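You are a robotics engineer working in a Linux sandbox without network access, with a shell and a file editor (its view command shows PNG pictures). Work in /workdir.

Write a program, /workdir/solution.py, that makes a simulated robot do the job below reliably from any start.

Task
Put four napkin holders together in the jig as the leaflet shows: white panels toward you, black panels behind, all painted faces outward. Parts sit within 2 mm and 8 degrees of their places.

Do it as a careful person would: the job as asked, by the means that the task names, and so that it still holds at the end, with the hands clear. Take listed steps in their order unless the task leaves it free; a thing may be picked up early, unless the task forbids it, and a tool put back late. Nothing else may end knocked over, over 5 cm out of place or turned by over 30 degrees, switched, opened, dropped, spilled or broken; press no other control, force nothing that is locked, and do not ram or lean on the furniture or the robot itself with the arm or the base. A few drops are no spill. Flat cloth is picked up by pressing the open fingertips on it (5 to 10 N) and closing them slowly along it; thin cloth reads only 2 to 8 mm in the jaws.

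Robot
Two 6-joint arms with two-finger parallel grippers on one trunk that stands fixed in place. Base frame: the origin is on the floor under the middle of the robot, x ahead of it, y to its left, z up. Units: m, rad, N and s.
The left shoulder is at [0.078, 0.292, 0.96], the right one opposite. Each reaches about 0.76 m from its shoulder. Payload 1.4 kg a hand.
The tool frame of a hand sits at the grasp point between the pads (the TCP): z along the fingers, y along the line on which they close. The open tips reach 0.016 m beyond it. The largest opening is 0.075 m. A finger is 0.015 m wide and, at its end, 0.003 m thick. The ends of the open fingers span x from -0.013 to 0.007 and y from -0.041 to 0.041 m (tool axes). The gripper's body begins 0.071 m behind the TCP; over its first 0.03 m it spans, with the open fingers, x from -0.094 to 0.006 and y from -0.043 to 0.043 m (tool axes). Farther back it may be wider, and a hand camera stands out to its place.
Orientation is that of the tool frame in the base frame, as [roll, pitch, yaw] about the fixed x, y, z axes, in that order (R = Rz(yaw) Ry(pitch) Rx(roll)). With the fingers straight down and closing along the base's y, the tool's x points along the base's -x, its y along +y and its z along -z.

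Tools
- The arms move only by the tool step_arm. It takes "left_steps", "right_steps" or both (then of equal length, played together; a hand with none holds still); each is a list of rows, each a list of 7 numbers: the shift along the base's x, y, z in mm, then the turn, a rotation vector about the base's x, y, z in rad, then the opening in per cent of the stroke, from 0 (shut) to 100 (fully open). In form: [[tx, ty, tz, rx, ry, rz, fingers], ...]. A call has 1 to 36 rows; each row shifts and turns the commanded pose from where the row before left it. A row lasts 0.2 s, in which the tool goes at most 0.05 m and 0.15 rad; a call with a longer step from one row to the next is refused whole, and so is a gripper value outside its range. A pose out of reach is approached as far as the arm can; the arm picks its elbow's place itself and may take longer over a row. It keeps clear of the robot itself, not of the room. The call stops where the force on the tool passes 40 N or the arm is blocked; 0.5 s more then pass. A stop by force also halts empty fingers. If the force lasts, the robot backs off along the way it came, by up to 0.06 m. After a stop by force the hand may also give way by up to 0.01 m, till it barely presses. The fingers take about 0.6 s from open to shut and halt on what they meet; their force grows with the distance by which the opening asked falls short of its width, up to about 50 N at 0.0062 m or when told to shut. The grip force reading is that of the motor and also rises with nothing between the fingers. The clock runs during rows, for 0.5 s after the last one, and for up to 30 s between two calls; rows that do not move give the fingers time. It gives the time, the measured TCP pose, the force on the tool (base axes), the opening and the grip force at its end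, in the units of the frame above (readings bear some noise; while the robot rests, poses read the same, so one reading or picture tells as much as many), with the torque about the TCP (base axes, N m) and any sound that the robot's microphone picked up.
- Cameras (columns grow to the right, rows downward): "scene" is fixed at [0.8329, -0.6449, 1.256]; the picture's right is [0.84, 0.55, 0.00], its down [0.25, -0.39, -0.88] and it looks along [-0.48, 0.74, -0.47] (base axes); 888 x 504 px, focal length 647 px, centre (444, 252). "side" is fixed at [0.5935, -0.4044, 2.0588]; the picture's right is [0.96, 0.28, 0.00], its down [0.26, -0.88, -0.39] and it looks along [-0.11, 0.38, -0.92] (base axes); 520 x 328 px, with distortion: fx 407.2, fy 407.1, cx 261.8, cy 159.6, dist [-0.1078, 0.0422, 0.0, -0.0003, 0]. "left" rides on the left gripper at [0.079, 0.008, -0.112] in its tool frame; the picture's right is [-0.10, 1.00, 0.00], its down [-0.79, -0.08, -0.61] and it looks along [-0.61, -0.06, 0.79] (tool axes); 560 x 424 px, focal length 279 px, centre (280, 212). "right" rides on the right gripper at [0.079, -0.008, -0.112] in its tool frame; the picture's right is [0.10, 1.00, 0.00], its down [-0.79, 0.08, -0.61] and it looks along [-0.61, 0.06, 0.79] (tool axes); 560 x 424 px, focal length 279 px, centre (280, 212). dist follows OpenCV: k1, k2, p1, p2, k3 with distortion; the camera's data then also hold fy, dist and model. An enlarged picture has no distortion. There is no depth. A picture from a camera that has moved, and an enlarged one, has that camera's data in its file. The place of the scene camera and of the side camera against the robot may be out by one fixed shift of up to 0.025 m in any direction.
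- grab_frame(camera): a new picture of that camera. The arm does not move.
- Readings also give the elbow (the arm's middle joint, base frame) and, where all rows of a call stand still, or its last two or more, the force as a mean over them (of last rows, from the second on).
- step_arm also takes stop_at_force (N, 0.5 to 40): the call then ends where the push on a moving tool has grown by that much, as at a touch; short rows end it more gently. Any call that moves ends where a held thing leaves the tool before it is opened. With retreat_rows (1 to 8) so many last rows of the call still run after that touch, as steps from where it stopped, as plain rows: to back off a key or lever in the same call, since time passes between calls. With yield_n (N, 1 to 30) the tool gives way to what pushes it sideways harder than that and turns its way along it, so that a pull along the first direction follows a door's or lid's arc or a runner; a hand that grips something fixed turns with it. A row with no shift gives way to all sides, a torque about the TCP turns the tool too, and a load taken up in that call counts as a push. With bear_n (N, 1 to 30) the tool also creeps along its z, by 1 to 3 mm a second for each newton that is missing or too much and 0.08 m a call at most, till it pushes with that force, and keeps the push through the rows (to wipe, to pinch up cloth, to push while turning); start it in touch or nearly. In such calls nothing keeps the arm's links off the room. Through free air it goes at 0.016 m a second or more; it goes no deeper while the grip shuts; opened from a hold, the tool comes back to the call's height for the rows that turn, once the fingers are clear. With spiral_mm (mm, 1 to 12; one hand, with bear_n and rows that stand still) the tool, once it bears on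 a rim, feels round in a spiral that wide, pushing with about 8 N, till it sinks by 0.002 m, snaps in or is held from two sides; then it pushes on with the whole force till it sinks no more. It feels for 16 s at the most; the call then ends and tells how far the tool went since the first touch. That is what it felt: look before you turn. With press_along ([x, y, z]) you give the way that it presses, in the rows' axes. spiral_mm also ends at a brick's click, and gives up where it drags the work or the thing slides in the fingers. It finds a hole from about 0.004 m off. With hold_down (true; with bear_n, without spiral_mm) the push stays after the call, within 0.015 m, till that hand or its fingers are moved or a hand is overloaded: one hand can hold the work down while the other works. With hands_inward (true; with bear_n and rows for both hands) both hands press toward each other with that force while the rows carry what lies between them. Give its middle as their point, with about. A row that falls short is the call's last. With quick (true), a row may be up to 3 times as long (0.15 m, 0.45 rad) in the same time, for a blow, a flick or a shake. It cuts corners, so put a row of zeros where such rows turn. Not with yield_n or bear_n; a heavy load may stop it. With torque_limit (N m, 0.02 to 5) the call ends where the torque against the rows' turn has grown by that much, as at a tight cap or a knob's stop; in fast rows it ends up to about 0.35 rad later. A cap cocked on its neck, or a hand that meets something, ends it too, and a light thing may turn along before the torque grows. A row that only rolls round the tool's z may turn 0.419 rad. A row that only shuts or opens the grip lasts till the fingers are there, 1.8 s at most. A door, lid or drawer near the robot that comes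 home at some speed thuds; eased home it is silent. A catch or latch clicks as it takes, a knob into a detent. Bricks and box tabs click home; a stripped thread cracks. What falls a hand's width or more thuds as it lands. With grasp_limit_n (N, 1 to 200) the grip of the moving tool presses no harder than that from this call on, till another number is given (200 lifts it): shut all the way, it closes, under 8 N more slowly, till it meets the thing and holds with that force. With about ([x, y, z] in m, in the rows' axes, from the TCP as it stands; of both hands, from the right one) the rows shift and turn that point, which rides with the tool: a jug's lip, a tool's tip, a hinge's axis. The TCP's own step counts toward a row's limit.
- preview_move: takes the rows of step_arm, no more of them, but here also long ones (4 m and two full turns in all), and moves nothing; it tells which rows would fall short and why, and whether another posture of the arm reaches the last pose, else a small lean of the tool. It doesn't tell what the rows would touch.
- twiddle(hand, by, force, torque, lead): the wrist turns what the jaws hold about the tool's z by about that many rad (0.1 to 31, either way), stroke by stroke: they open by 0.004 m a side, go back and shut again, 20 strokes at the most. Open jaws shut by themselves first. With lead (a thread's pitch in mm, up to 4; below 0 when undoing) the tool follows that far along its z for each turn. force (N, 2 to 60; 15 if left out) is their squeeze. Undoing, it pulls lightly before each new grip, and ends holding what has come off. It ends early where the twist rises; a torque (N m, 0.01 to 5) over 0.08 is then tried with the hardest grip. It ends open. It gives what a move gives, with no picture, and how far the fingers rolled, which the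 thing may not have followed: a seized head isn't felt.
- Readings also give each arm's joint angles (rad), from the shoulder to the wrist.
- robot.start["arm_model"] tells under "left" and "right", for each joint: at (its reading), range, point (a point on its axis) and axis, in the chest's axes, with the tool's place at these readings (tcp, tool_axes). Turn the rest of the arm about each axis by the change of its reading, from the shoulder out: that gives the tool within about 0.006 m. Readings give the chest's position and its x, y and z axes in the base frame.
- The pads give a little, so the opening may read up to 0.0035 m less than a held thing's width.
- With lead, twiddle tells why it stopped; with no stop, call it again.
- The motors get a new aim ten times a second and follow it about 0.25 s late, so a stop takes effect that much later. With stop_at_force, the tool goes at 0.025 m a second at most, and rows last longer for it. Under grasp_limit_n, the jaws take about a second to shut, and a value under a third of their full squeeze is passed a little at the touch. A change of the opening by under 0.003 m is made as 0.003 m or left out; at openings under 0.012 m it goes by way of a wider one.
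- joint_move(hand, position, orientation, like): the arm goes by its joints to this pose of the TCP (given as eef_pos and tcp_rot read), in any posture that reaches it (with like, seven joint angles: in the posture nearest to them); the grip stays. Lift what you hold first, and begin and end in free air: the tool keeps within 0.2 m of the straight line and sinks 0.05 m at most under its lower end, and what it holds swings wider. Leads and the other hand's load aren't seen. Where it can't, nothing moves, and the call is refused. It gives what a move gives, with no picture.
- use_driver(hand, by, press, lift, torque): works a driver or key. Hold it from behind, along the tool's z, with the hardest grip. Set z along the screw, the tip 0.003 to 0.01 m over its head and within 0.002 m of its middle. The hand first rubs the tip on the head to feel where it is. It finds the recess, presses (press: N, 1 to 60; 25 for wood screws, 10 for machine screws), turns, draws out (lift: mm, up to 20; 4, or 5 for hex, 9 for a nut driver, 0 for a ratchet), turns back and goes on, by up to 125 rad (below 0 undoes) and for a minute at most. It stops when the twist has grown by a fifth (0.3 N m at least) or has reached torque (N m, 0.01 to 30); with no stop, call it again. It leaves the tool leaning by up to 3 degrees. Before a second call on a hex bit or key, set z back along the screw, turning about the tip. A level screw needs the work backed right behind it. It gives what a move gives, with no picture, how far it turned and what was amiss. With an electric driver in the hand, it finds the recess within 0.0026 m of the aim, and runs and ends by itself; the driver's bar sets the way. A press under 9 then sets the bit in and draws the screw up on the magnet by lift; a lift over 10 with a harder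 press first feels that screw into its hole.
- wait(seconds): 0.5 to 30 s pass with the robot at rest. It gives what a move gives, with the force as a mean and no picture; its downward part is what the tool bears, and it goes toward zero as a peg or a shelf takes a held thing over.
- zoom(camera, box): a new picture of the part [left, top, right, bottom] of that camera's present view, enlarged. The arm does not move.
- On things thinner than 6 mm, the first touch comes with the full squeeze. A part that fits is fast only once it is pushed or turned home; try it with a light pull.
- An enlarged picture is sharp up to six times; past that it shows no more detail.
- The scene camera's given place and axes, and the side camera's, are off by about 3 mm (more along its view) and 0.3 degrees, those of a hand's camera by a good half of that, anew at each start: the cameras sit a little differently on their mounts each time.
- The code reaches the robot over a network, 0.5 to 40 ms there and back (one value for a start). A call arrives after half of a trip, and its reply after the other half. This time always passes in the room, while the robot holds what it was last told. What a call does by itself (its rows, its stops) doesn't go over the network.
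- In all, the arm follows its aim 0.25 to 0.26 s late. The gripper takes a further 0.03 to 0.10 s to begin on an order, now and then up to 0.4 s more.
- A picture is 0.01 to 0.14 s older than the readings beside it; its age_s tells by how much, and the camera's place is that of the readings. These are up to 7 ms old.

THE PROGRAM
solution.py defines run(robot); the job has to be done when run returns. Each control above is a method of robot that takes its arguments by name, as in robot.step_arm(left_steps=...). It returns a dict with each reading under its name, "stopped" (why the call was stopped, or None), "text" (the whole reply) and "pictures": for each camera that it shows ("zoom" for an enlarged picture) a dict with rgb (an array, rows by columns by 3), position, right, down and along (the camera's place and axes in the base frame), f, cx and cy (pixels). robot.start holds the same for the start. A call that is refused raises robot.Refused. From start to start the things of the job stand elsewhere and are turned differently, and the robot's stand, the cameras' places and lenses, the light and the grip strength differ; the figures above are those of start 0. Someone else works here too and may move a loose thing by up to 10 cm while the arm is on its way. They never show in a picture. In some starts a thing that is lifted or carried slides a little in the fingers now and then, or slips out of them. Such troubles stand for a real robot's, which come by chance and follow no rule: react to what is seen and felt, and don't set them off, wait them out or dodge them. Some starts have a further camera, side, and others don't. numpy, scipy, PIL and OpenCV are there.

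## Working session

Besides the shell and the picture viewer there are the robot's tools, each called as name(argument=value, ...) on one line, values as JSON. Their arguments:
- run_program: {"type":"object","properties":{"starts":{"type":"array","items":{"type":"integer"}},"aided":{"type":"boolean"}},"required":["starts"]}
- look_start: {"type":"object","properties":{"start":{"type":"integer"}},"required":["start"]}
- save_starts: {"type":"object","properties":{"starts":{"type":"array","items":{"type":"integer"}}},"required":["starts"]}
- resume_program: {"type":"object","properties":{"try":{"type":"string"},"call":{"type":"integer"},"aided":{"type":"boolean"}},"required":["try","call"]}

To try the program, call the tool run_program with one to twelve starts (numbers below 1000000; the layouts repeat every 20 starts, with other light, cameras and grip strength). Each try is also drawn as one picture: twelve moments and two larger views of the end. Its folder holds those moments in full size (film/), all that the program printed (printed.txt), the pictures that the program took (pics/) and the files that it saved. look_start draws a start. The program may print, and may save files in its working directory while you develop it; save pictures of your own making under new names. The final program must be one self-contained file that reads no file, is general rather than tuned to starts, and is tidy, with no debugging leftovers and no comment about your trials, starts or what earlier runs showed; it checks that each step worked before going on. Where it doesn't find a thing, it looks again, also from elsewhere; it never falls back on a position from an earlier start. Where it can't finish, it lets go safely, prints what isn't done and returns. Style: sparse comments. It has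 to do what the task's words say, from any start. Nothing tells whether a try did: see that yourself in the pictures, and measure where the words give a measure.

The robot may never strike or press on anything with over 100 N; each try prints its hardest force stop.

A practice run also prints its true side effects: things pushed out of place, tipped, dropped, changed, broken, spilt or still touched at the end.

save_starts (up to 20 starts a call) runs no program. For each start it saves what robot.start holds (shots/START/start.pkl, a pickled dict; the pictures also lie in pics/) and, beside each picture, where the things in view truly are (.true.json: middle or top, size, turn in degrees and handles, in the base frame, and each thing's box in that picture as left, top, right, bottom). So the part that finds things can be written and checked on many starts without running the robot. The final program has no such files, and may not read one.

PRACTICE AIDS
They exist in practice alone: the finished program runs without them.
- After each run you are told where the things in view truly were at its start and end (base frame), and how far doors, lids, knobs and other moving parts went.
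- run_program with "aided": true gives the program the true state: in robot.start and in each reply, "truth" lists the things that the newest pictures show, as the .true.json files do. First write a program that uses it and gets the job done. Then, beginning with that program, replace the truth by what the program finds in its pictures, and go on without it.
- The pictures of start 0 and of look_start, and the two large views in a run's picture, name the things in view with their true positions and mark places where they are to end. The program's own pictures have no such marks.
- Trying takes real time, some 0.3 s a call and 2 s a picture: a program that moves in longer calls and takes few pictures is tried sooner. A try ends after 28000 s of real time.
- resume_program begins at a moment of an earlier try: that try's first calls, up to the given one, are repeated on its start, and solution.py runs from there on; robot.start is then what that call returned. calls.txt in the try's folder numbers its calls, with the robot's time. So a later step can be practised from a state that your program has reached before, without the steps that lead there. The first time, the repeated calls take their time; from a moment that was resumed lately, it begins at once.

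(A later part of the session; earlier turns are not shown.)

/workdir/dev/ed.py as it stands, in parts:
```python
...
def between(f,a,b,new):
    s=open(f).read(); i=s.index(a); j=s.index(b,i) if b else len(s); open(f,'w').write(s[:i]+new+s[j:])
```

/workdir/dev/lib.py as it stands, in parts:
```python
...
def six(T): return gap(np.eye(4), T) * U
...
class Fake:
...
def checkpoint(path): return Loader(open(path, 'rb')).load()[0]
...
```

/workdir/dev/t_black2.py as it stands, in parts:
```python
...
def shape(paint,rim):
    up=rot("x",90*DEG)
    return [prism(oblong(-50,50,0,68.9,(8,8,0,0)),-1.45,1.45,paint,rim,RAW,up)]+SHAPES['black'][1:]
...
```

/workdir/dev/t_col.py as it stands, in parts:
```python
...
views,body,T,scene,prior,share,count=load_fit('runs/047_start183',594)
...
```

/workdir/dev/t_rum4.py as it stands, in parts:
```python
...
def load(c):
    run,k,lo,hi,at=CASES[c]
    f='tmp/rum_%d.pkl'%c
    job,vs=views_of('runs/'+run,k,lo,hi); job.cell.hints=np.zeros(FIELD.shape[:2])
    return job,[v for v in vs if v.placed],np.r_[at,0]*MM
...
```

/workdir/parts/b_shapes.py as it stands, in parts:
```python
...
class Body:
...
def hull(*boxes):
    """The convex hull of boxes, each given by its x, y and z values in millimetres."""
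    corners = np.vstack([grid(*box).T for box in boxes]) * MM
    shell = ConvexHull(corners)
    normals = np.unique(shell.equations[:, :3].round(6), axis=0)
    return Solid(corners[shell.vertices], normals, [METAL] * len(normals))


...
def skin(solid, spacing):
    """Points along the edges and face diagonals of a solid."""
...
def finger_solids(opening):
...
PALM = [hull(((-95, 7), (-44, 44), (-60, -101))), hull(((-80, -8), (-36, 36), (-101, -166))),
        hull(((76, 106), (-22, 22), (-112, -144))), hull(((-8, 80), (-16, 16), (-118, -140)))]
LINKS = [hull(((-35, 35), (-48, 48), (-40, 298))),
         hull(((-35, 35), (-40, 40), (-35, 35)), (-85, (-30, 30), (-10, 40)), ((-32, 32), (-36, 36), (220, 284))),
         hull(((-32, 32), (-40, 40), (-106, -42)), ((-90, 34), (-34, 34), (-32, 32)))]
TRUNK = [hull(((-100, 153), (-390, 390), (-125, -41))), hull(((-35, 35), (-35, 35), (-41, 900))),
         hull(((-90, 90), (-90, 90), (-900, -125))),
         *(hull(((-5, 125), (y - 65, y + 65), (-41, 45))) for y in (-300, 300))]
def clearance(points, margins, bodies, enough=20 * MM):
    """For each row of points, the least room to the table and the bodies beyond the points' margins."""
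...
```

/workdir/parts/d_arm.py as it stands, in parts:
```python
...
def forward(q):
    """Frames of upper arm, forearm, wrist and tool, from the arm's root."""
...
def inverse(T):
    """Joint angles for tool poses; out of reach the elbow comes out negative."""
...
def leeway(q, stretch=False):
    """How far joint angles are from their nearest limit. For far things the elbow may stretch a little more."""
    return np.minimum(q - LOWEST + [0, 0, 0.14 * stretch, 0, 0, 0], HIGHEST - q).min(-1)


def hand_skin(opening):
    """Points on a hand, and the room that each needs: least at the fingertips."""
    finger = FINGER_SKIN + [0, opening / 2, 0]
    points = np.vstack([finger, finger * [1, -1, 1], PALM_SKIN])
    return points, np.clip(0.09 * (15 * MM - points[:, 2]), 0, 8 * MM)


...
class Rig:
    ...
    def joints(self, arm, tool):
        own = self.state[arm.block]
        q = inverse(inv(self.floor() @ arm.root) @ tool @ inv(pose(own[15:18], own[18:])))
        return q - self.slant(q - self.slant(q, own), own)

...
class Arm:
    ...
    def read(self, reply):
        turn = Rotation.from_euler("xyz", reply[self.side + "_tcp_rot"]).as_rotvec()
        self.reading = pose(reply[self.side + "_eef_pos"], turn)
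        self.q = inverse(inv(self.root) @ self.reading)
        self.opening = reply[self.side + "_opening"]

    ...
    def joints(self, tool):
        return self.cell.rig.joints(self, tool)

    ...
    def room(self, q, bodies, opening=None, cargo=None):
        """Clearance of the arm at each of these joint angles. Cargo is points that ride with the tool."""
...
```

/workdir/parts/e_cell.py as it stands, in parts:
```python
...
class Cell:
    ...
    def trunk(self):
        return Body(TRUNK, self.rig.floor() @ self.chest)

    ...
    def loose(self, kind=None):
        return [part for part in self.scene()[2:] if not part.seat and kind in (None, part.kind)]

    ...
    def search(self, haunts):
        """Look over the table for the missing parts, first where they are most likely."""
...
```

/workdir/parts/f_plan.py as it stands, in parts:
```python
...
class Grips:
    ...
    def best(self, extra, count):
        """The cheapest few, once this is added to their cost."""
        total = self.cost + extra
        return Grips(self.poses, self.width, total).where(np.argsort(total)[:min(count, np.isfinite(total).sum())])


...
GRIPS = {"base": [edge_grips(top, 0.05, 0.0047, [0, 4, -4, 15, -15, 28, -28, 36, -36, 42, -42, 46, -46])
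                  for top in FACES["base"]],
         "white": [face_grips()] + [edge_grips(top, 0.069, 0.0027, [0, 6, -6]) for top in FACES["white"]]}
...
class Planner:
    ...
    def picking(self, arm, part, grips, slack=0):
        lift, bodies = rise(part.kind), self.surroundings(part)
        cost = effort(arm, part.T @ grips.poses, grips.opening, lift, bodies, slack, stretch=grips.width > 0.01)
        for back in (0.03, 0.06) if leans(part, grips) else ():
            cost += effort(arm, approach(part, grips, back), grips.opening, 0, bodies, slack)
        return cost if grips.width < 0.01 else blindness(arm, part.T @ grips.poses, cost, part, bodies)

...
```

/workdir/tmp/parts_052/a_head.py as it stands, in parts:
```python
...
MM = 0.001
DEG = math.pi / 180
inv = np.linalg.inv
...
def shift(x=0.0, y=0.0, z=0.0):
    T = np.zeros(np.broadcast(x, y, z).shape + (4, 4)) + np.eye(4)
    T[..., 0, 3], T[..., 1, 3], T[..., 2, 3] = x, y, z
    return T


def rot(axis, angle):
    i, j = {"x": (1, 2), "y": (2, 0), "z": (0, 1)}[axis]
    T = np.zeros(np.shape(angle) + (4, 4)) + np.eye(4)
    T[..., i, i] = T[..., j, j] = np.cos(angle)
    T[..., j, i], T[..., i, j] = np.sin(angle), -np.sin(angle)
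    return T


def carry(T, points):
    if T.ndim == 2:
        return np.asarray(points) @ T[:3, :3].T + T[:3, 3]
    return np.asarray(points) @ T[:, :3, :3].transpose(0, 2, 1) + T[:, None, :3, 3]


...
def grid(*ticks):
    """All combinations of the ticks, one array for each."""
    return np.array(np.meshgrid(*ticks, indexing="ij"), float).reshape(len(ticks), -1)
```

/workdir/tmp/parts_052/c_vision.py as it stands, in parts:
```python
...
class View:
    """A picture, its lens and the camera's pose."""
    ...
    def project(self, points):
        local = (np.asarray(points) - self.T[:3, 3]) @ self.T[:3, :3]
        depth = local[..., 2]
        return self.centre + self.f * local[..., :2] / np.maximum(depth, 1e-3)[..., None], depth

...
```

```bash
cd /workdir; cat > dev/t_prev3.py <<'E'
exec(open('dev/lib.py').read())
import re,collections
root,chest,out=pickle.load(open('runs/055_start305/prev.pkl','rb'))
B=[Body(TRUNK,chest)]
def near(q,op):
    *links,tool=(root@T for T in forward(q))
    F=finger_solids(float(op))
    g={'tip':np.vstack([skin(s,.005) for s in F[0::3]+F[1::3]]),'heel':np.vstack([skin(s,.005) for s in F[2::3]]),**{n:skin(s,.005) for n,s in zip(['palm','body','cam','stalk'],PALM)}}
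    r={}
    for n,p in g.items():
        d=clearance(carry(tool,p)[:,None],0,B,.08); r[n]=(d.min()/MM,(p[d.argmin()]/MM).round())
    for n,T,s in zip(['fore','wrist'],links[1:],LINKS[1:]):
        p=skin(s,.008); d=clearance(carry(T,p)[:,None],0,B,.08); r[n]=(d.min()/MM,(p[d.argmin()]/MM).round())
    n=min(r,key=lambda n:r[n][0]); return n,r[n][0],r[n][1],clearance(carry(tool,hand_skin(op)[0])[None],0,B,.08)[0]/MM
res=collections.defaultdict(list); why=collections.Counter()
for op,qs,t in out:
    m=re.search(r'\(row (\d+): ([^;]*); short by ([0-9.]+)',t)
    why[m[2] if m else t[:40]]+=1
    if m and 'body' in m[2] and int(m[1])>8:
        k=int(m[1])-1; n,d,p,coarse=near(qs[k],op); res[n].append((round(d+float(m[3])/MM),round(coarse+float(m[3])/MM),p.astype(int).tolist(),op))
print(why)
for n,v in res.items(): v.sort(); print(n,len(v),[x[0] for x in v]); print('   coarse',sorted(x[1] for x in v)); print('   ',v[-4:])
E
python3 dev/t_prev3.py
```

```text
Counter({"the arm would meet the robot's body": 248, 'every row is in reach': 12})
heel 125 [-5, -4, -2, -2, -2, -1, -1, -1, -1, -1, 0, 0, 1, 1, 1, 1, 1, 1, 2, 2, 3, 3, 3, 3, 3, 3, 3, 3, 3, 3, 4, 4, 4, 5, 5, 5, 5, 5, 5, 5, 5, 5, 5, 6, 6, 6, 6, 6, 6, 6, 6, 6, 7, 7, 7, 7, 7, 7, 7, 8, 8, 8, 8, 8, 8, 8, 8, 9, 9, 9, 9, 9, 9, 9, 9, 9, 9, 9, 10, 10, 10, 10, 10, 10, 10, 10, 10, 11, 11, 11, 11, 11, 12, 12, 12, 13, 14, 14, 15, 17, 17, 18, 19, 19, 22, 22, 23, 24, 24, 24, 24, 25, 25, 26, 28, 29, 29, 32, 32, 33, 35, 35, 36, 36, 37]
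   coarse [-5, -4, -2, -2, -2, -1, -1, -1, -1, -1, 0, 0, 1, 1, 1, 1, 1, 2, 2, 3, 3, 3, 3, 3, 3, 3, 3, 3, 4, 4, 5, 5, 5, 5, 5, 5, 5, 5, 5, 5, 5, 6, 6, 6, 6, 6, 6, 6, 6, 6, 7, 7, 7, 7, 7, 8, 8, 8, 8, 8, 8, 8, 8, 9, 9, 9, 9, 9, 9, 9, 9, 9, 9, 10, 10, 10, 10, 10, 10, 10, 10, 10, 10, 10, 10, 11, 11, 11, 11, 12, 12, 12, 12, 13, 13, 13, 14, 15, 16, 17, 17, 18, 19, 19, 22, 23, 23, 24, 24, 25, 25, 26, 26, 26, 28, 29, 30, 32, 32, 34, 36, 36, 36, 36, 37]
    [(35, 36, [-26, 69, -44], np.float64(0.07)), (36, 36, [7, -34, -36], np.float64(0.0)), (36, 36, [7, 34, -36], np.float64(0.0)), (37, 37, [7, -34, -36], np.float64(0.0))]
cam 65 [-23, -23, -22, -19, -18, -17, -12, -12, -11, -10, -10, -10, -8, -8, -7, -7, -6, -6, -6, -6, -5, -3, -2, -2, -2, -2, -1, 0, 0, 1, 2, 3, 3, 3, 4, 5, 5, 5, 5, 6, 6, 6, 8, 8, 8, 8, 8, 11, 11, 11, 11, 12, 12, 12, 14, 18, 19, 20, 21, 22, 22, 23, 24, 27, 29]
   coarse [-23, -23, -19, -18, -17, -17, -12, -11, -11, -10, -10, -9, -8, -8, -7, -7, -6, -6, -6, -5, -5, -2, -2, -1, -1, 0, 0, 0, 0, 1, 3, 3, 3, 4, 5, 5, 5, 5, 6, 6, 6, 6, 8, 8, 8, 8, 8, 11, 11, 11, 12, 12, 12, 12, 14, 18, 19, 20, 21, 22, 22, 23, 24, 27, 29]
    [(23, 23, [106, 22, -112], np.float64(0.07)), (24, 24, [85, -22, -112], np.float64(0.0)), (27, 27, [76, 22, -112], np.float64(0.0)), (29, 29, [85, -22, -112], np.float64(0.0))]
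body 1 [41]
   coarse [41]
    [(41, 41, [-8, 36, -147], np.float64(0.0))]
palm 49 [-2, 11, 13, 13, 14, 15, 17, 19, 19, 20, 20, 20, 21, 22, 22, 22, 22, 23, 23, 23, 23, 24, 24, 24, 24, 24, 25, 27, 27, 28, 28, 28, 28, 29, 29, 30, 30, 30, 30, 30, 31, 34, 43, 43, 46, 48, 50, 52, 53]
   coarse [-2, 11, 13, 13, 14, 15, 17, 19, 19, 20, 20, 20, 21, 22, 22, 22, 22, 23, 23, 23, 24, 24, 24, 24, 25, 25, 27, 27, 28, 28, 28, 28, 29, 29, 29, 30, 30, 30, 30, 30, 31, 35, 43, 43, 46, 49, 51, 54, 54]
    [(48, 49, [-27, 44, -60], np.float64(0.0)), (50, 51, [-61, 44, -60], np.float64(0.0)), (52, 54, [-56, 44, -60], np.float64(0.0)), (53, 54, [-32, 44, -60], np.float64(0.0))]
tip 2 [14, 22]
   coarse [14, 22]
    [(14, 14, [6, -40, 7], np.float64(0.07)), (22, 22, [7, 54, -24], np.float64(0.061))]
wrist 2 [11, 28]
   coarse [20, 29]
    [(11, 20, [34, -35, 17], np.float64(0.0)), (28, 29, [34, -34, 32], np.float64(0.0))]
stalk 3 [7, 7, 14]
   coarse [7, 8, 14]
    [(7, 7, [46, -16, -118], np.float64(0.07)), (7, 8, [61, -16, -135], np.float64(0.061)), (14, 14, [46, -16, -118], np.float64(0.0))]
```

```bash
cd /workdir; sed -i 's/n,d,p,coarse=near(qs\[k\],op)/n,d,p,coarse=near(qs[k],.075)/' dev/t_prev3.py; python3 dev/t_prev3.py | grep -v coarse; python3 - <<'E'
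import pickle,re
root,chest,out=pickle.load(open('/workdir/runs/055_start305/prev.pkl','rb'))
print(sorted(float(m[1]) for op,qs,t in out for m in [re.search(r'short by ([0-9.]+)',t)] if m)[::10])
E
```

```text
Counter({"the arm would meet the robot's body": 248, 'every row is in reach': 12})
heel 196 [-26, -15, -11, -9, -8, -7, -7, -6, -6, -6, -6, -5, -5, -5, -5, -4, -4, -4, -4, -4, -4, -4, -4, -4, -3, -3, -3, -3, -3, -2, -2, -2, -2, -2, -2, -2, -2, -2, -2, -1, -1, -1, -1, -1, -1, -1, -1, -1, -1, -1, 0, 0, 0, 0, 0, 0, 0, 0, 0, 1, 1, 1, 1, 1, 1, 1, 1, 1, 1, 1, 1, 1, 1, 1, 1, 1, 2, 2, 2, 2, 2, 2, 2, 2, 2, 2, 2, 2, 2, 2, 2, 2, 2, 2, 2, 2, 2, 3, 3, 3, 3, 3, 3, 3, 3, 3, 3, 3, 3, 3, 3, 3, 3, 3, 3, 3, 3, 3, 3, 3, 3, 4, 4, 4, 4, 4, 4, 4, 4, 4, 4, 5, 5, 5, 5, 5, 5, 6, 6, 6, 6, 6, 6, 6, 6, 6, 6, 7, 7, 7, 7, 7, 7, 7, 8, 8, 8, 9, 9, 9, 9, 10, 10, 11, 11, 11, 11, 11, 12, 13, 13, 14, 16, 16, 17, 18, 18, 18, 19, 21, 22, 22, 22, 22, 22, 22, 24, 25, 25, 26, 27, 28, 30, 30, 31, 32]
    [(30, 30, [-41, 72, -47], np.float64(0.07)), (30, 30, [7, 72, -60], np.float64(0.07)), (31, 34, [-31, 72, -60], np.float64(0.0)), (32, 33, [-26, 72, -44], np.float64(0.07))]
cam 46 [-23, -23, -22, -19, -18, -17, -12, -12, -11, -10, -10, -10, -8, -8, -7, -7, -6, -6, -6, -6, -5, -3, -2, -2, -2, -2, -1, 0, 0, 1, 2, 3, 3, 3, 5, 5, 5, 6, 8, 8, 8, 11, 12, 22, 23, 27]
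    [(12, 12, [106, 22, -112], np.float64(0.0)), (22, 22, [106, 22, -139], np.float64(0.0)), (23, 23, [106, 22, -112], np.float64(0.07)), (27, 27, [76, 22, -112], np.float64(0.0))]
tip 3 [14, 14, 20]
    [(14, 13, [6, -43, 7], np.float64(0.07)), (14, 14, [6, -42, 12], np.float64(0.061)), (20, 20, [7, 52, -13], np.float64(0.061))]
wrist 1 [11]
    [(11, 13, [34, -35, 17], np.float64(0.0))]
stalk 1 [7]
    [(7, 8, [61, -16, -135], np.float64(0.061))]
[0.003, 0.003, 0.003, 0.004, 0.004, 0.004, 0.004, 0.004, 0.004, 0.004, 0.005, 0.005, 0.005, 0.005, 0.005, 0.005, 0.005, 0.006, 0.006, 0.006, 0.006, 0.006, 0.006, 0.007, 0.007]
```

```bash
cd /workdir; cat >> dev/t_prev3.py <<'E'
print()
rows=[]
for op,qs,t in out:
    m=re.search(r'\(row (\d+): ([^;]*); short by ([0-9.]+)',t)
    if m and int(m[1])>8:
        k=int(m[1])-1; q=inverse(inv(root)@shift(x=float(m[3]))@root@forward(qs[k])[-1]); n,d,p,coarse=near(q,.075); tool=root@forward(q)[-1]
        W=carry(root@forward(q)[2],skin(LINKS[2],.008)); dw=clearance(W[:,None],0,B,.2)
        rows.append((round(d),n,p.astype(int).tolist(),((carry(tool,p*MM)-chest[:3,3])/MM).round().astype(int).tolist(),'wrist',round(dw.min()/MM),((W[dw.argmin()]-chest[:3,3])/MM).round().astype(int).tolist(),q.round(2).tolist()))
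rows.sort(key=lambda r:-r[0])
for r in rows[:40]: print(*r)
E
python3 dev/t_prev3.py | tail -41
```

```text
30 heel [-36, 72, -60] [175, 409, -130] wrist 44 [176, 427, -37] [0.93, 0.06, 2.46, 0.37, 0.28, -1.43]
30 heel [-31, 72, -45] [172, 413, -126] wrist 75 [193, 453, -44] [0.99, 0.25, 2.22, 0.75, 0.23, -1.44]
28 heel [-45, 72, -49] [174, 408, -118] wrist 68 [194, 444, -36] [0.88, 0.19, 2.23, 0.76, 0.26, -1.42]
27 heel [7, 72, -60] [166, 414, -115] wrist 57 [182, 436, -26] [1.0, -0.04, 2.43, 0.44, 0.25, -0.96]
27 heel [-55, 72, -60] [169, 411, -98] wrist 61 [200, 426, -26] [0.59, 0.08, 2.3, 0.71, -0.38, -1.85]
25 cam [76, 22, -112] [169, 376, -23] wrist 87 [199, 458, -13] [0.94, 0.17, 2.14, 0.91, 0.15, -0.48]
25 heel [-31, 72, -45] [173, 403, -126] wrist 63 [197, 436, -37] [0.76, 0.16, 2.27, 0.71, 0.0, -1.44]
24 heel [-31, 72, -36] [168, 407, -105] wrist 78 [204, 441, -11] [0.83, 0.16, 2.16, 0.95, -0.06, -1.6]
23 heel [7, 72, -60] [159, 411, -133] wrist 54 [194, 421, -24] [0.76, 0.1, 2.4, 0.44, -0.08, -0.92]
23 heel [7, 72, -36] [160, 412, -122] wrist 67 [188, 442, -18] [0.93, 0.04, 2.29, 0.72, 0.31, -0.64]
22 cam [106, 22, -139] [175, 330, -45] wrist 73 [205, 442, -46] [0.83, 0.22, 2.25, 0.65, -0.02, -0.59]
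22 heel [-60, 72, -36] [170, 403, -118] wrist 68 [206, 429, -23] [0.62, 0.14, 2.23, 0.83, -0.05, -1.61]
22 heel [-26, 72, -36] [170, 402, -104] wrist 77 [197, 447, -15] [0.95, 0.17, 2.16, 0.94, 0.24, -1.31]
21 heel [-45, 72, -60] [172, 398, -108] wrist 51 [195, 418, -31] [0.62, 0.05, 2.35, 0.65, -0.05, -1.44]
21 heel [-22, -72, -60] [171, 400, -115] wrist 55 [197, 424, -39] [0.59, 0.13, 2.32, 0.67, 0.05, 1.64]
21 heel [-65, 72, -37] [170, 402, -125] wrist 63 [208, 420, -32] [0.54, 0.15, 2.27, 0.76, -0.11, -1.62]
20 heel [-65, 72, -37] [166, 404, -113] wrist 66 [201, 428, -16] [0.72, 0.08, 2.25, 0.82, -0.02, -1.77]
20 heel [-12, 72, -36] [168, 404, -73] wrist 105 [210, 469, -1] [0.93, 0.34, 1.95, 1.26, 0.02, -1.42]
19 cam [106, 22, -112] [152, 312, -22] wrist 72 [196, 429, 2] [0.7, 0.0, 2.23, 0.89, 0.01, -0.48]
18 tip [7, 55, -17] [168, 401, -120] wrist 98 [247, 417, -35] [0.4, 0.42, 2.02, 1.1, -0.27, -0.68]
18 heel [7, 67, -60] [160, 407, -101] wrist 65 [207, 425, -36] [0.53, 0.16, 2.27, 0.74, -0.25, -0.73]
17 heel [-17, 72, -60] [168, 396, -117] wrist 58 [197, 429, -43] [0.73, 0.17, 2.3, 0.67, 0.01, -1.21]
17 heel [-36, -72, -36] [168, 398, -126] wrist 56 [198, 420, -28] [0.61, 0.11, 2.29, 0.78, 0.04, 1.79]
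17 heel [-3, 72, -36] [168, 398, -122] wrist 85 [201, 460, -41] [0.94, 0.34, 2.1, 0.93, 0.23, -1.05]
17 heel [-41, 72, -60] [165, 401, -88] wrist 58 [195, 418, -13] [0.66, -0.0, 2.31, 0.78, -0.19, -1.59]
16 heel [-45, 72, -60] [167, 396, -92] wrist 53 [191, 415, -14] [0.65, -0.02, 2.33, 0.76, 0.05, -1.35]
15 heel [2, 72, -60] [167, 344, -130] wrist 45 [186, 420, -72] [0.7, 0.34, 2.31, 0.67, 0.34, -0.99]
14 heel [7, 72, -55] [157, 403, -116] wrist 56 [191, 429, -30] [0.76, 0.06, 2.33, 0.66, 0.15, -0.65]
14 cam [106, -22, -112] [137, 372, 14] wrist 97 [245, 373, -12] [0.2, 0.31, 2.08, 1.21, 0.02, 0.52]
13 heel [-31, 72, -36] [165, 395, -94] wrist 92 [216, 454, -22] [0.76, 0.41, 1.98, 1.21, 0.14, -1.18]
13 tip [6, -42, 12] [165, 361, -129] wrist 89 [226, 430, -7] [0.54, 0.32, 2.02, 1.23, 0.12, 1.02]
12 cam [106, 22, -112] [137, 321, -15] wrist 77 [212, 426, -7] [0.52, 0.14, 2.17, 0.98, -0.14, -0.33]
12 heel [-22, 72, -36] [164, 395, -95] wrist 80 [204, 444, -10] [0.84, 0.22, 2.1, 1.06, 0.19, -1.13]
11 heel [-17, 72, -36] [163, 391, -115] wrist 66 [197, 436, -23] [0.76, 0.18, 2.2, 0.9, 0.14, -1.05]
11 heel [7, -72, -60] [164, 375, -114] wrist 45 [182, 424, -41] [0.86, 0.08, 2.37, 0.62, 0.26, 0.93]
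11 heel [7, 72, -36] [164, 375, -82] wrist 92 [239, 368, -9] [0.18, 0.22, 2.13, 1.13, -0.1, -0.47]
11 cam [106, 22, -112] [136, 330, 12] wrist 94 [244, 378, -17] [0.23, 0.32, 2.08, 1.18, -0.0, -0.07]
11 heel [-74, -72, -60] [161, 232, -131] wrist 53 [206, 199, -64] [-0.41, 0.39, 2.24, 0.86, -0.23, 1.33]
10 heel [-22, -72, -60] [162, 390, -104] wrist 42 [191, 403, -29] [0.46, 0.02, 2.38, 0.73, 0.0, 1.77]
10 heel [-17, 72, -36] [161, 395, -93] wrist 84 [208, 446, -11] [0.76, 0.27, 2.07, 1.1, 0.03, -1.18]
```

```bash
cd /workdir; cat > dev/t_prev4.py <<'E'
exec(open('dev/lib.py').read())
import re
root,chest,out=pickle.load(open('runs/055_start305/prev.pkl','rb'))
Q=[];OK=[]
for op,qs,t in out:
    m=re.search(r'\(row (\d+): ([^;]*); short by ([0-9.]+)',t)
    if m and int(m[1])>8: Q.append(inverse(inv(root)@shift(x=float(m[3]))@root@forward(qs[int(m[1])-1])[-1]))
    elif not m: OK.append(qs[-1])
Q=np.array(Q); P=carry(root@forward(Q)[-1],hand_skin(.075)[0])
for Y in (390,400,410,420,430,440,460):
  for X2,Z in ((125,-41),(140,-41),(125,-25)):
    T=[hull(((-100,153),(-Y,Y),(-125,Z))),*TRUNK[1:3],*(hull(((-5,X2),(y-65,y+65),(-41,45))) for y in (-300,300))]
    c=clearance(P,0,[Body(T,chest)],.08)/MM
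    print(Y,X2,Z,np.percentile(c,[5,25,50,75,90,95,98,100]).round())
E
python3 dev/t_prev4.py
```

```text
390 125 -41 [-12.  -2.   2.   6.  16.  22.  27.  32.]
390 140 -41 [-17.  -3.   2.   6.  16.  22.  27.  32.]
390 125 -25 [-17.  -3.   2.   6.  15.  21.  27.  32.]
400 125 -41 [-12.  -2.   2.   5.  13.  16.  20.  25.]
400 140 -41 [-17.  -4.   1.   5.  12.  16.  20.  24.]
400 125 -25 [-17.  -4.   1.   5.  13.  16.  20.  24.]
410 125 -41 [-13.  -3.   1.   5.  10.  12.  16.  25.]
410 140 -41 [-17.  -4.   1.   4.   9.  11.  16.  22.]
410 125 -25 [-17.  -4.   1.   4.   9.  12.  15.  22.]
420 125 -41 [-13.  -4.   1.   3.   7.  10.  13.  18.]
420 140 -41 [-17.  -5.   0.   3.   7.   9.  13.  18.]
420 125 -25 [-17.  -5.   0.   3.   7.  10.  13.  15.]
430 125 -41 [-16.  -4.   0.   3.   6.   8.  11.  15.]
430 140 -41 [-18.  -6.  -1.   3.   6.   7.  11.  15.]
430 125 -25 [-20.  -6.  -1.   3.   6.   8.  11.  15.]
440 125 -41 [-17.  -6.  -1.   3.   4.   6.  11.  15.]
440 140 -41 [-22.  -6.  -2.   2.   4.   6.  10.  15.]
440 125 -25 [-23.  -7.  -2.   2.   4.   6.  11.  15.]
460 125 -41 [-20.  -7.  -2.   2.   4.   6.  11.  15.]
460 140 -41 [-23.  -8.  -2.   2.   4.   5.   9.  15.]
460 125 -25 [-26.  -8.  -3.   2.   4.   6.  11.  15.]
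```

```bash
cd /workdir; cat > tmp/t.py <<'E'
exec(open('dev/lib.py').read())
ims=[]
for s in (5,0,6):
  st=Fake(s).start
  for cam in ('scene','side'):
    if cam not in st['pictures']: continue
    v=View(st['pictures'][cam]); im=(255*(np.clip(v.rgb[...,::-1],0,255)/255)**.6).astype(np.uint8); S=4
    im=cv2.resize(im,None,fx=S,fy=S,interpolation=cv2.INTER_CUBIC)
    ch=np.array(st['chest position'])
    for Y,col in ((390,(0,0,255)),(420,(0,255,255)),(450,(255,255,0))):
        for p in grid((-.1,.153),Y*MM,(-.125,-.041)).T:
            x=v.project(p+ch)[0]*S+1.5; cv2.circle(im,tuple(np.rint(x).astype(int)),3,col,-1)
    c=(v.project(ch+[.1,.4,-.08])[0]*S).astype(int); x,y=np.clip(c-[300,200],0,np.array(im.shape[1::-1])-[600,400]); ims.append(im[y:y+400,x:x+600])
ims=(ims+[0*ims[0]]*4)[:4]
cv2.imwrite('v/a.png',np.vstack([np.hstack(ims[:2]),np.hstack(ims[2:])]))
E
python3 tmp/t.py
```

```text
(no output)
```

View /workdir/v/a.png

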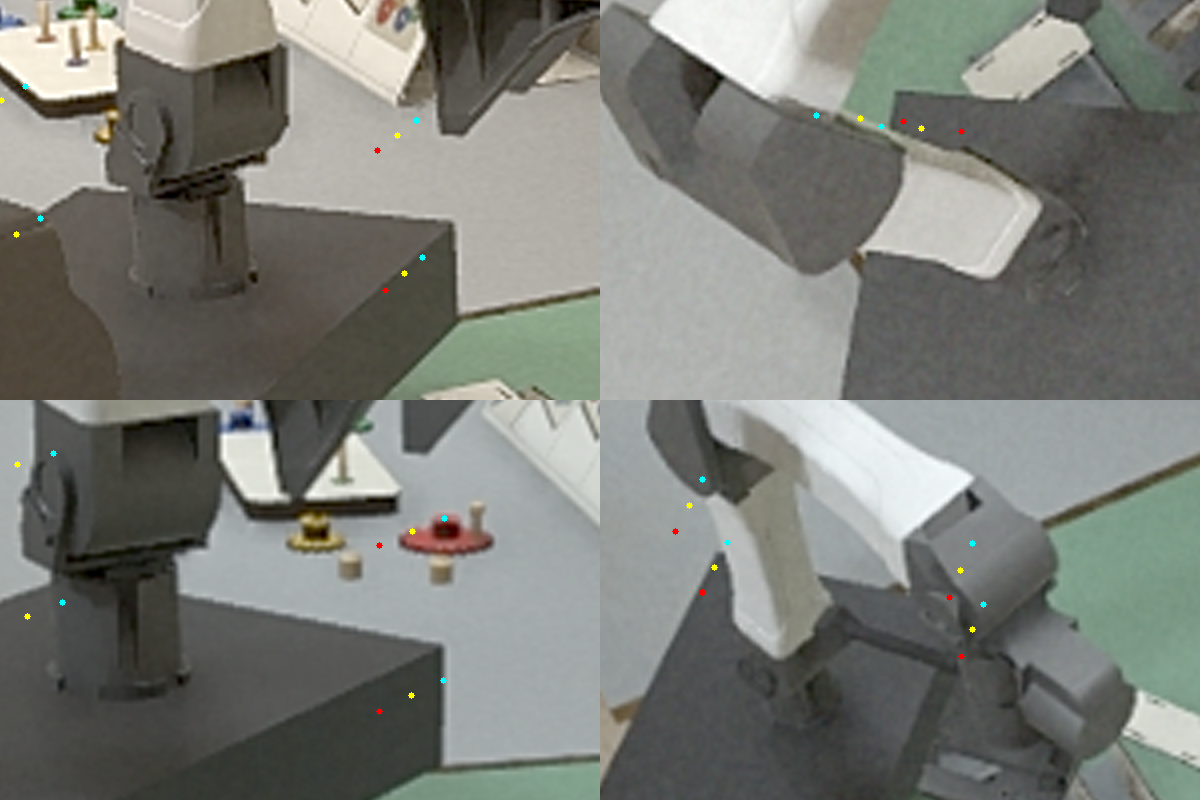

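```bash
cd /workdir; grep -n "def trunk" -A4 parts/e_cell.py; grep -n "self.chest" parts/*.py; cat >> dev/t_prev4.py <<'E'
print()
F=finger_solids(.075); pts=np.vstack([skin(s,.008) for s in F]+[skin(s,.008) for s in PALM]); P=carry(root@forward(Q)[-1],pts)
for X in (140,145,150,155,160):
 for Z in (-41,-80,-100,-118):
    T=[hull(((-100,X),(-480,480),(-180,Z))),*TRUNK[1:3],*(hull(((-5,125),(y-65,y+65),(-41,45))) for y in (-300,300))]
    c=clearance(P,0,[Body(T,chest)],.08)/MM
    print(X,Z,np.percentile(c,[0,5,25,50,75,90,95,98,100]).round())
E
python3 dev/t_prev4.py | tail -20
cat > tmp/t.py <<'E'
exec(open('dev/lib.py').read())
ims=[]
for s in (5,0,6,1):
  st=Fake(s).start
  for cam in ('scene','side'):
    if cam not in st['pictures']: continue
    v=View(st['pictures'][cam]); im=(255*(np.clip(v.rgb[...,::-1],0,255)/255)**.6).astype(np.uint8)
    ch=np.array(st['chest position']); im=cv2.resize(im,None,fx=2,fy=2)
    c=grid((-.03,.153),(-.48,.48),(-.18,-.118)).T+ch
    for i in range(8):
        for j in range(i):
            if bin(i^j).count('1')==1:
                for x in v.project(np.linspace(c[i],c[j],60))[0]*2+.5:
                    if np.all(abs(x)<5000): cv2.circle(im,tuple(np.rint(x).astype(int)),2,(0,0,255),-1)
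    ims.append(cv2.resize(im,(800,480),interpolation=cv2.INTER_AREA))
ims=(ims+[0*ims[0]]*4)[:4]
cv2.imwrite('v/a.png',np.vstack([np.hstack(ims[:2]),np.hstack(ims[2:])]))
E
python3 tmp/t.py
```

```text
231:    def trunk(self):
232-        return Body(TRUNK, self.rig.floor() @ self.chest)
233-
234-    def obstacles(self, arm, *without):
235-        load = [arm.other.load] if arm.other.load and arm.other.load not in without else []
parts/e_cell.py:184:        self.chest = shift(*robot.start["chest position"])
parts/e_cell.py:232:        return Body(TRUNK, self.rig.floor() @ self.chest)
140 -41 [-45. -18.  -0.   9.  14.  16.  17.  19.  24.]
140 -80 [-25. -13.   6.  11.  15.  16.  18.  20.  25.]
140 -100 [-25.  -7.   8.  12.  15.  17.  20.  21.  25.]
140 -118 [-25.  -7.  12.  15.  17.  20.  23.  25.  25.]
145 -41 [-45. -21.  -4.   5.   9.  11.  12.  14.  19.]
145 -80 [-25. -14.   2.   7.  10.  12.  13.  16.  20.]
145 -100 [-25.  -8.   4.   8.  10.  13.  15.  17.  20.]
145 -118 [-25.  -7.   8.  10.  13.  15.  19.  20.  20.]
150 -41 [-45. -24.  -7.   0.   4.   6.   7.  11.  14.]
150 -80 [-28. -16.  -3.   2.   5.   7.   9.  12.  15.]
150 -100 [-28. -12.  -0.   3.   5.   8.  11.  13.  15.]
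150 -118 [-25.  -9.   4.   6.   9.  11.  14.  15.  17.]
155 -41 [-45. -27. -10.  -4.  -0.   1.   4.   9.  10.]
155 -80 [-29. -18.  -7.  -2.   0.   3.   5.   9.  10.]
155 -100 [-29. -14.  -4.  -1.   1.   4.   6.   9.  10.]
155 -118 [-25. -13.  -1.   2.   5.   8.  10.  10.  13.]
160 -41 [-45. -29. -15.  -9.  -5.  -4.  -1.   4.   5.]
160 -80 [-31. -21. -11.  -7.  -5.  -2.   1.   4.   5.]
160 -100 [-31. -17.  -8.  -5.  -4.  -0.   2.   4.   5.]
160 -118 [-26. -15.  -5.  -2.   1.   4.   5.   5.  10.]
```

View /workdir/v/a.png

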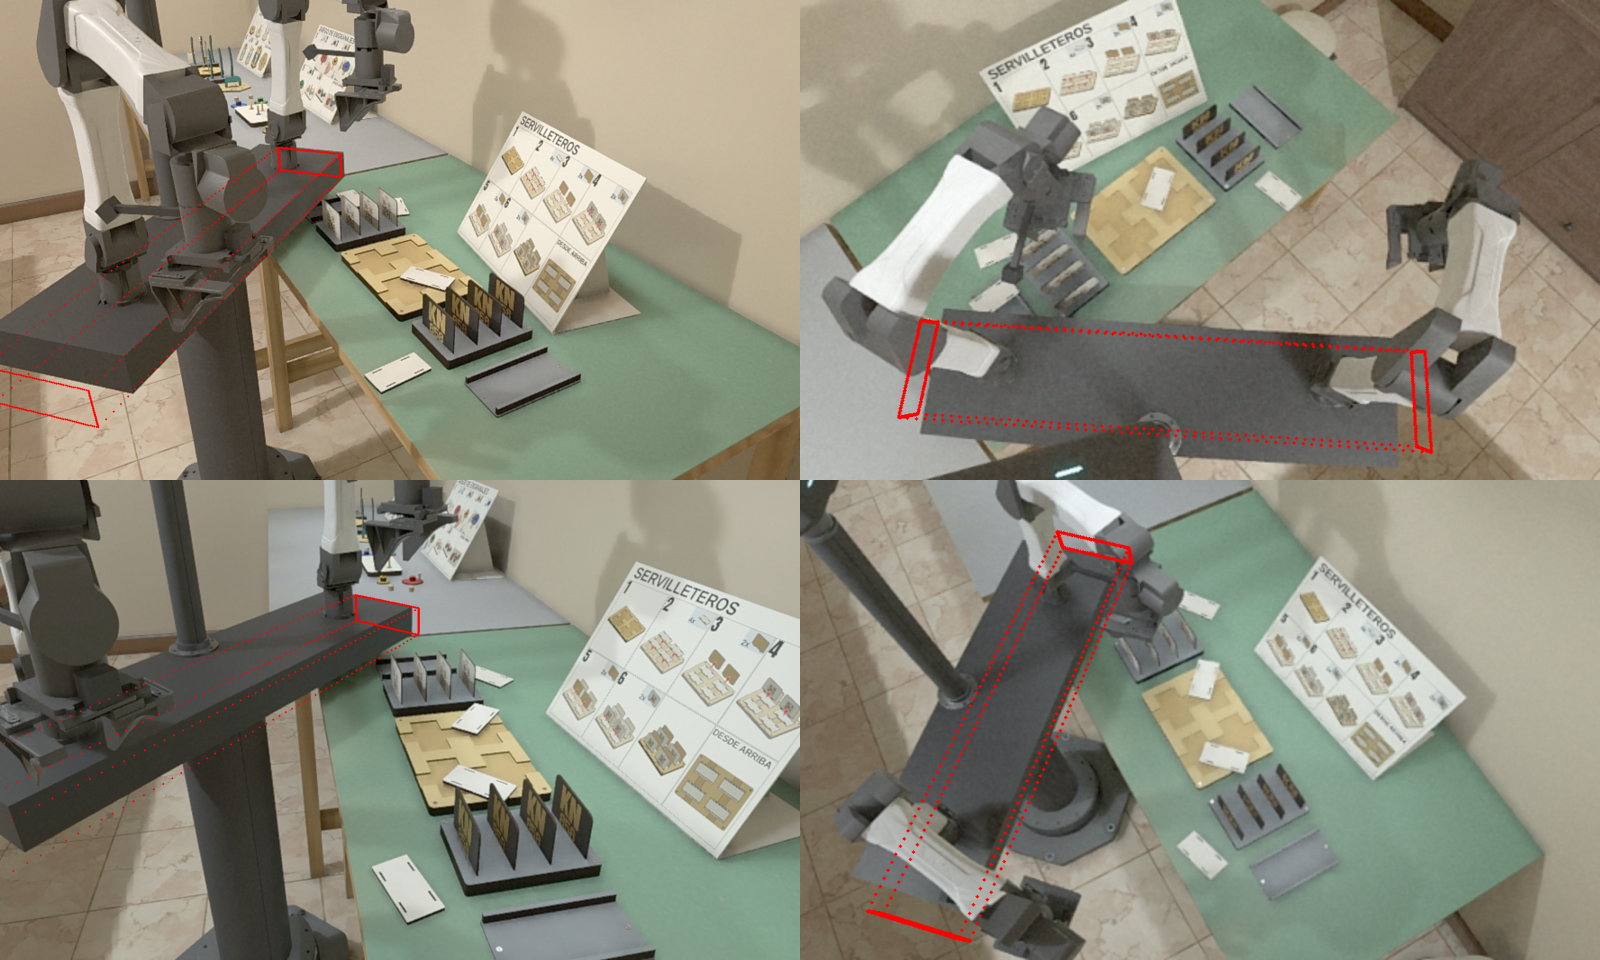

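```bash
cd /workdir; cat > tmp/t.py <<'E'
exec(open('dev/lib.py').read())
from scipy.optimize import least_squares
obs=[(5,'scene',(1,-1,1),(130,353)),(5,'scene',(1,-1,0),(134,391)),(5,'scene',(1,1,1),(342,153)),(5,'scene',(1,1,0),(343,176)),
(5,'side',(1,1,1),(143,309)),(5,'side',(0,1,1),(121,433)),(5,'side',(0,-1,1),(597,466)),
(0,'scene',(1,-1,1),(9,327)),(0,'scene',(1,-1,0),(17,371)),(0,'scene',(1,1,1),(412,127)),(0,'scene',(1,1,0),(412,154)),(0,'side',(0,-1,1),(52,395))]
V={(s,c):View(Fake(s).start['pictures'][c]) for s,c,*_ in obs}; keys=list(V)
def res(p):
    X,Xb,Y,Zt,Zb=p[:5]; r=[]
    for s,c,(a,b,d),px in obs:
        v=V[s,c]; k=keys.index((s,c)); P=np.array([X if a else Xb,b*Y,(Zt if d else Zb)+960])*MM+p[5+3*k:8+3*k]*MM
        r+=list(v.project(P)[0]*[800,480]/np.array(v.size)-px)
    return np.r_[r,p[5:]/10]
s=least_squares(res,np.r_[153,-50,440,-100,-160,np.zeros(12)]); print(s.x.round(),s.fun.round(1))
E
python3 tmp/t.py; cat > dev/t_prev5.py <<'E'
exec(open('dev/t_prev4.py').read().split('for Y in')[0])
F=finger_solids(.075); pts=np.vstack([skin(s,.008) for s in F]+[skin(s,.008) for s in PALM]); P=carry(root@forward(Q)[-1],pts)
for Y in (420,430,440,450):
 for Zt,Zb in ((-41,-125),(-90,-140),(-100,-150),(-100,-170),(-110,-160)):
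    T=[hull(((-100,153),(-Y,Y),(Zb,Zt))),*TRUNK[1:3],*(hull(((-5,125),(y-65,y+65),(-100,45))) for y in (-300,300))]
    c=clearance(P,0,[Body(T,chest)],.08)/MM
    print(Y,Zt,Zb,np.percentile(c,[0,5,25,50,75,90,95,98,100]).round())
E
python3 dev/t_prev5.py
```

```text
[ 172.  -61.  426.  -99. -157.    7.    3.    1.    5.    8.  -16.    1.  -12.    7.  -13.   -0.    7.] [-1.9  1.8  2.  -1.5 -0.1  0.  -0.2 -0.5  2.4  0.3 -2.5  0.6  0.4 -0.9 -3.1  1.4  4.8  0.9 -1.3 -2.1 -1.6 -2.3  0.2  0.1  0.7  0.3  0.1  0.5  0.8 -1.6  0.1 -1.2  0.7
 -1.3 -0.   0.7]
420 -41 -125 [-27. -15.  -4.   0.   3.   6.   9.  13.  15.]
420 -90 -140 [-25.  -7.  -2.   2.   4.   7.   9.  11.  15.]
420 -100 -150 [-25.  -4.  -1.   2.   4.   7.  10.  11.  15.]
420 -100 -170 [-25.  -4.  -1.   2.   4.   7.  10.  11.  15.]
420 -110 -160 [-25.  -2.   0.   3.   5.   8.  11.  12.  15.]
430 -41 -125 [-27. -17.  -5.  -0.   2.   5.   7.  11.  15.]
430 -90 -140 [-25.  -7.  -2.   1.   3.   6.   7.  11.  12.]
430 -100 -150 [-25.  -5.  -1.   1.   3.   6.   8.  11.  12.]
430 -100 -170 [-25.  -5.  -1.   1.   3.   6.   8.  11.  12.]
430 -110 -160 [-25.  -2.   0.   2.   4.   7.  10.  11.  12.]
440 -41 -125 [-27. -17.  -6.  -1.   2.   4.   6.  11.  15.]
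440 -90 -140 [-25.  -8.  -3.   0.   3.   6.   7.  11.  12.]
440 -100 -150 [-25.  -6.  -2.   1.   3.   6.   8.  11.  12.]
440 -100 -170 [-25.  -6.  -2.   0.   3.   6.   8.  11.  12.]
440 -110 -160 [-25.  -4.  -0.   2.   3.   7.  10.  11.  12.]
450 -41 -125 [-33. -17.  -7.  -2.   2.   4.   6.  11.  15.]
450 -90 -140 [-25. -11.  -4.  -0.   3.   6.   7.  11.  12.]
450 -100 -150 [-25.  -8.  -2.   0.   3.   6.   8.  11.  12.]
450 -100 -170 [-25.  -8.  -2.   0.   3.   6.   8.  11.  12.]
450 -110 -160 [-25.  -8.  -0.   2.   3.   7.  10.  11.  12.]
```

```bash
cd /workdir; cp -r parts tmp/parts_055; python3 - <<'E'
exec(open('dev/ed.py').read())
between(B,'TRUNK = [','\n\n\ndef clearance','''TRUNK = [hull(((-70, 158), (-432, 432), (-162, -98))), hull(((-35, 35), (-35, 35), (-98, 900))),
         hull(((-90, 90), (-90, 90), (-900, -162))),
         *(hull(((-5, 125), (y - 65, y + 65), (-98, 45))) for y in (-300, 300))]''')
E
sed -n 150,166p parts/b_shapes.py; python3 dev/t_guard2.py; python3 dev/t_near3.py runs/054_start305/k0121.pkl; grep -n "trunk" parts/*.py
```

```text
        hull(((76, 106), (-22, 22), (-112, -144))), hull(((-8, 80), (-16, 16), (-118, -140)))]
LINKS = [hull(((-35, 35), (-48, 48), (-40, 298))),
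         hull(((-35, 35), (-40, 40), (-35, 35)), (-85, (-30, 30), (-10, 40)), ((-32, 32), (-36, 36), (220, 284))),
         hull(((-32, 32), (-40, 40), (-106, -42)), ((-90, 34), (-34, 34), (-32, 32)))]
TRUNK = [hull(((-70, 158), (-432, 432), (-162, -98))), hull(((-35, 35), (-35, 35), (-98, 900))),
         hull(((-90, 90), (-90, 90), (-900, -162))),
         *(hull(((-5, 125), (y - 65, y + 65), (-98, 45))) for y in (-300, 300))]


def clearance(points, margins, bodies, enough=20 * MM):
    """For each row of points, the least room to the table and the bodies beyond the points' margins."""
    flat, need = points.reshape(-1, 3), np.broadcast_to(margins, points.shape[:2]).ravel()
    room = np.minimum(flat[:, 2] - need, enough)
    x, y, z = np.ascontiguousarray(flat.T)
    reach = np.max(margins) + enough
    for body in bodies:
        corners = carry(body.T, body.corners)
047_start186 107 finger 9(0)[ 167.  315. -117.] palm0 23(0)[180. 338. -92.]  palm2 1(0)[129. 430. -97.] palm3 12(0)[159. 427. -86.] wrist 64
047_start186 121 finger 4(0)[ 162.  319. -109.] palm0 18(0)[176. 343. -94.]  palm2 -3(0)[ 121.  429. -102.] palm3 9(0)[148. 431. -89.] wrist 52
047_start186 140 finger 11(0)[168. 313. -95.] palm0 27(0)[183. 334. -88.]  palm2 -3(0)[ 127.  429. -101.] palm3 14(0)[159. 433. -85.] wrist 51
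043_start179 149 finger 9(0)[ 167.  320. -120.] palm0 21(0)[179. 344. -94.] palm1 40(0)[191. 342. -76.] palm2 -3(0)[ 135.  429. -103.] palm3 7(0)[148. 422. -91.] wrist 50
043_start179 158 finger 11(0)[ 169.  317. -105.] palm0 26(0)[182. 340. -88.]  palm2 -3(0)[ 133.  429. -101.] palm3 12(0)[148. 420. -86.] wrist 43
base in floor frame [201.06 381.3  762.3   -2.52   1.27 -45.91]
0 0 1
   [ 13.19   2.49   8.27  -0.77 172.98 -13.61] 55.7 [0.37 0.22 2.32 0.76 0.15 1.15] finger 6(0)[ 164.  341. -142.] palm0 22(0)[ 180.  360. -122.] palm1 44(0)[200. 363. -83.] palm2 17(0)[153. 436. -82.] palm3 22(0)[159. 434. -76.] wrist 69
0 1 6
   [ 40.19   0.    11.91   0.   173.5    0.  ] 47.8 [0.19 0.11 2.41 0.61 0.09 0.96] finger 17(0)[ 175.  317. -124.] palm0 31(0)[189. 334. -98.] palm1 49(0)[205. 330. -83.] palm2 15(0)[143. 431. -83.] palm3 23(0)[159. 411. -75.] wrist 75
   [ 26.19   2.49   8.27  -0.77 172.98 -13.61] 49.1 [0.31 0.24 2.3  0.75 0.16 1.1 ] finger 15(0)[ 173.  331. -142.] palm0 31(0)[ 189.  350. -122.]  palm2 15(0)[160. 433. -83.] palm3 21(0)[164. 434. -78.] wrist 77
   [ 34.19   0.    11.91   0.   173.5    0.  ] 49.2 [0.21 0.1  2.42 0.61 0.09 0.99] finger 13(0)[ 171.  321. -124.] palm0 27(0)[185. 338. -98.] palm1 45(0)[200. 335. -83.] palm2 15(0)[136. 432. -83.] palm3 23(0)[158. 418. -75.] wrist 71
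   [ 44.19   0.    11.91   0.   173.5    0.  ] 50.2 [0.17 0.12 2.4  0.61 0.09 0.95] finger 20(0)[ 178.  314. -124.] palm0 34(0)[192. 331. -98.]  palm2 15(0)[150. 432. -83.] palm3 24(0)[158. 404. -74.] wrist 77
   [ 26.19   0.    11.91   0.   173.5    0.  ] 53.1 [0.25 0.09 2.44 0.61 0.09 1.03] finger 8(0)[ 166.  327. -124.] palm0 21(0)[179. 344. -97.] palm1 40(0)[195. 340. -83.] palm2 16(0)[127. 434. -82.] palm3 23(0)[159. 431. -75.] wrist 67
   [ 13.19   2.49   8.27  -0.77 172.98 -13.61] 55.6 [0.37 0.22 2.32 0.76 0.15 1.15] finger 6(0)[ 164.  341. -142.] palm0 22(0)[ 180.  360. -122.] palm1 44(0)[200. 363. -83.] palm2 17(0)[153. 436. -82.] palm3 22(0)[159. 434. -76.] wrist 69
1 0 0
1 1 0
24.73599886894226 213.84079951373977 ('left', array([-354.52,   61.23,   38.98,  163.43,  -72.17,   -3.14]), array([14.59, 82.72,  0.  ]), False, array([-361.92,  120.99,    5.5 ,   -0.  ,   -0.  ,   -1.58]), np.float64(0.8574259880731427), 'finger 38(0)[ 196.  369. -144.] palm0 29(0)[ 187.  369. -120.] palm1 44(0)[197. 382. -78.]   wrist 62')
parts/d_arm.py:297:                       self.cell.trunk(), *self.other.bodies()]
parts/e_cell.py:231:    def trunk(self):
parts/e_cell.py:236:        return self.scene(*without) + [self.trunk()] + arm.other.bodies() + load
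parts/e_cell.py:275:        view.covers = [body for arm in self.arms for body in arm.bodies()] + [self.trunk()]
parts/f_plan.py:103:    # The robot's own guard halts a hand that comes close to the trunk.
parts/f_plan.py:179:        return self.cell.scene(*without) + [self.cell.trunk()]
```

```bash
cd /workdir; cat > dev/t_near5.py <<'E'
exec(open('dev/lib.py').read())
def log(*a): pass
job=checkpoint('runs/054_start305/k0121.pkl'); cell=job.cell; plan=job.plan; arm=cell.arms[0]; arm.barred=[]
p=min(cell.loose('base'),key=lambda p:p.T[0,3]); p.T=shift(-.3746,.0461,.0205)@rot('z',-1.6*DEG)
g=GRIPS['base'][0]; h=g.best(plan.picking(arm,p,g,3),40)
for k in range(len(h.poses)):
    tool=p.T@h.poses[k]; q=arm.joints(shift(z=np.array([0,.15,.5,1])*.045)@tool)
    hand=carry(arm.root@forward(q)[-1],hand_skin(h.opening)[0]); cl=clearance(hand,0,[Body(TRUNK,cell.chest)],.06)/MM
    print(six(h.poses[k]),'%.1f'%h.cost[k],'guard %.0f'%cl.min(),'trunk %.1f'%(arm.room(q,[cell.trunk()],h.opening).min()/MM),'panels %.1f'%(arm.room(q,[b for b in cell.parts if b is not p],h.opening).min()/MM),'station %.1f'%(arm.room(q,[cell.station],h.opening).min()/MM),'lee %.2f'%leeway(q).min())
E
python3 dev/t_near5.py
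```

```text
[ 28.     2.5    7.66  -0.   179.45 -14.12] 47.5 guard 17 trunk 7.1 panels -4.3 station -2.5 lee 0.43
[ 40.19   0.    11.91   0.   173.5    0.  ] 49.1 guard 13 trunk 2.4 panels -4.1 station 1.0 lee 0.27
[ 26.19   2.49   8.27  -0.77 172.98 -13.61] 50.2 guard 13 trunk 2.8 panels -0.9 station -1.0 lee 0.38
[ 34.19   2.49   8.27  -0.77 172.98 -13.61] 50.3 guard 13 trunk 2.6 panels -3.8 station -1.1 lee 0.39
[ 40.19   2.49   8.27  -0.77 172.98 -13.61] 50.6 guard 13 trunk 1.3 panels -3.6 station -0.7 lee 0.40
[ 34.19   0.    11.91   0.   173.5    0.  ] 50.7 guard 11 trunk 2.4 panels -4.0 station 1.7 lee 0.25
[ 44.19   0.    11.91   0.   173.5    0.  ] 51.2 guard 13 trunk 2.4 panels -4.3 station 1.0 lee 0.28
[ 44.19   2.49   8.27  -0.77 172.98 -13.61] 52.7 guard 13 trunk 1.0 panels -3.5 station -1.4 lee 0.41
[ 15.     2.5    7.66  -0.   179.45 -14.12] 53.3 guard 8 trunk 4.4 panels -4.6 station 3.8 lee 0.40
[ 26.19   0.    11.91   0.   173.5    0.  ] 55.1 guard 5 trunk -1.1 panels -2.8 station 2.6 lee 0.24
[ 13.19   2.49   8.27  -0.77 172.98 -13.61] 57.1 guard 4 trunk -1.2 panels -0.1 station 4.2 lee 0.36
[ 28.    -2.5    7.66   0.   179.45  14.12] 58.1 guard 3 trunk -3.2 panels -4.8 station -2.5 lee 0.17
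[   1.81    2.49    8.27   -0.77 -172.98   13.61] 58.3 guard 2 trunk -1.9 panels -4.8 station 4.1 lee 0.42
[ 22.66   2.36   8.86  -2.16 160.05 -12.6 ] 59.7 guard 2 trunk -4.3 panels 7.3 station 1.5 lee 0.31
[  -2.19    2.49    8.27   -0.77 -172.98   13.61] 61.3 guard -0 trunk -4.7 panels -4.1 station 4.1 lee 0.41
```

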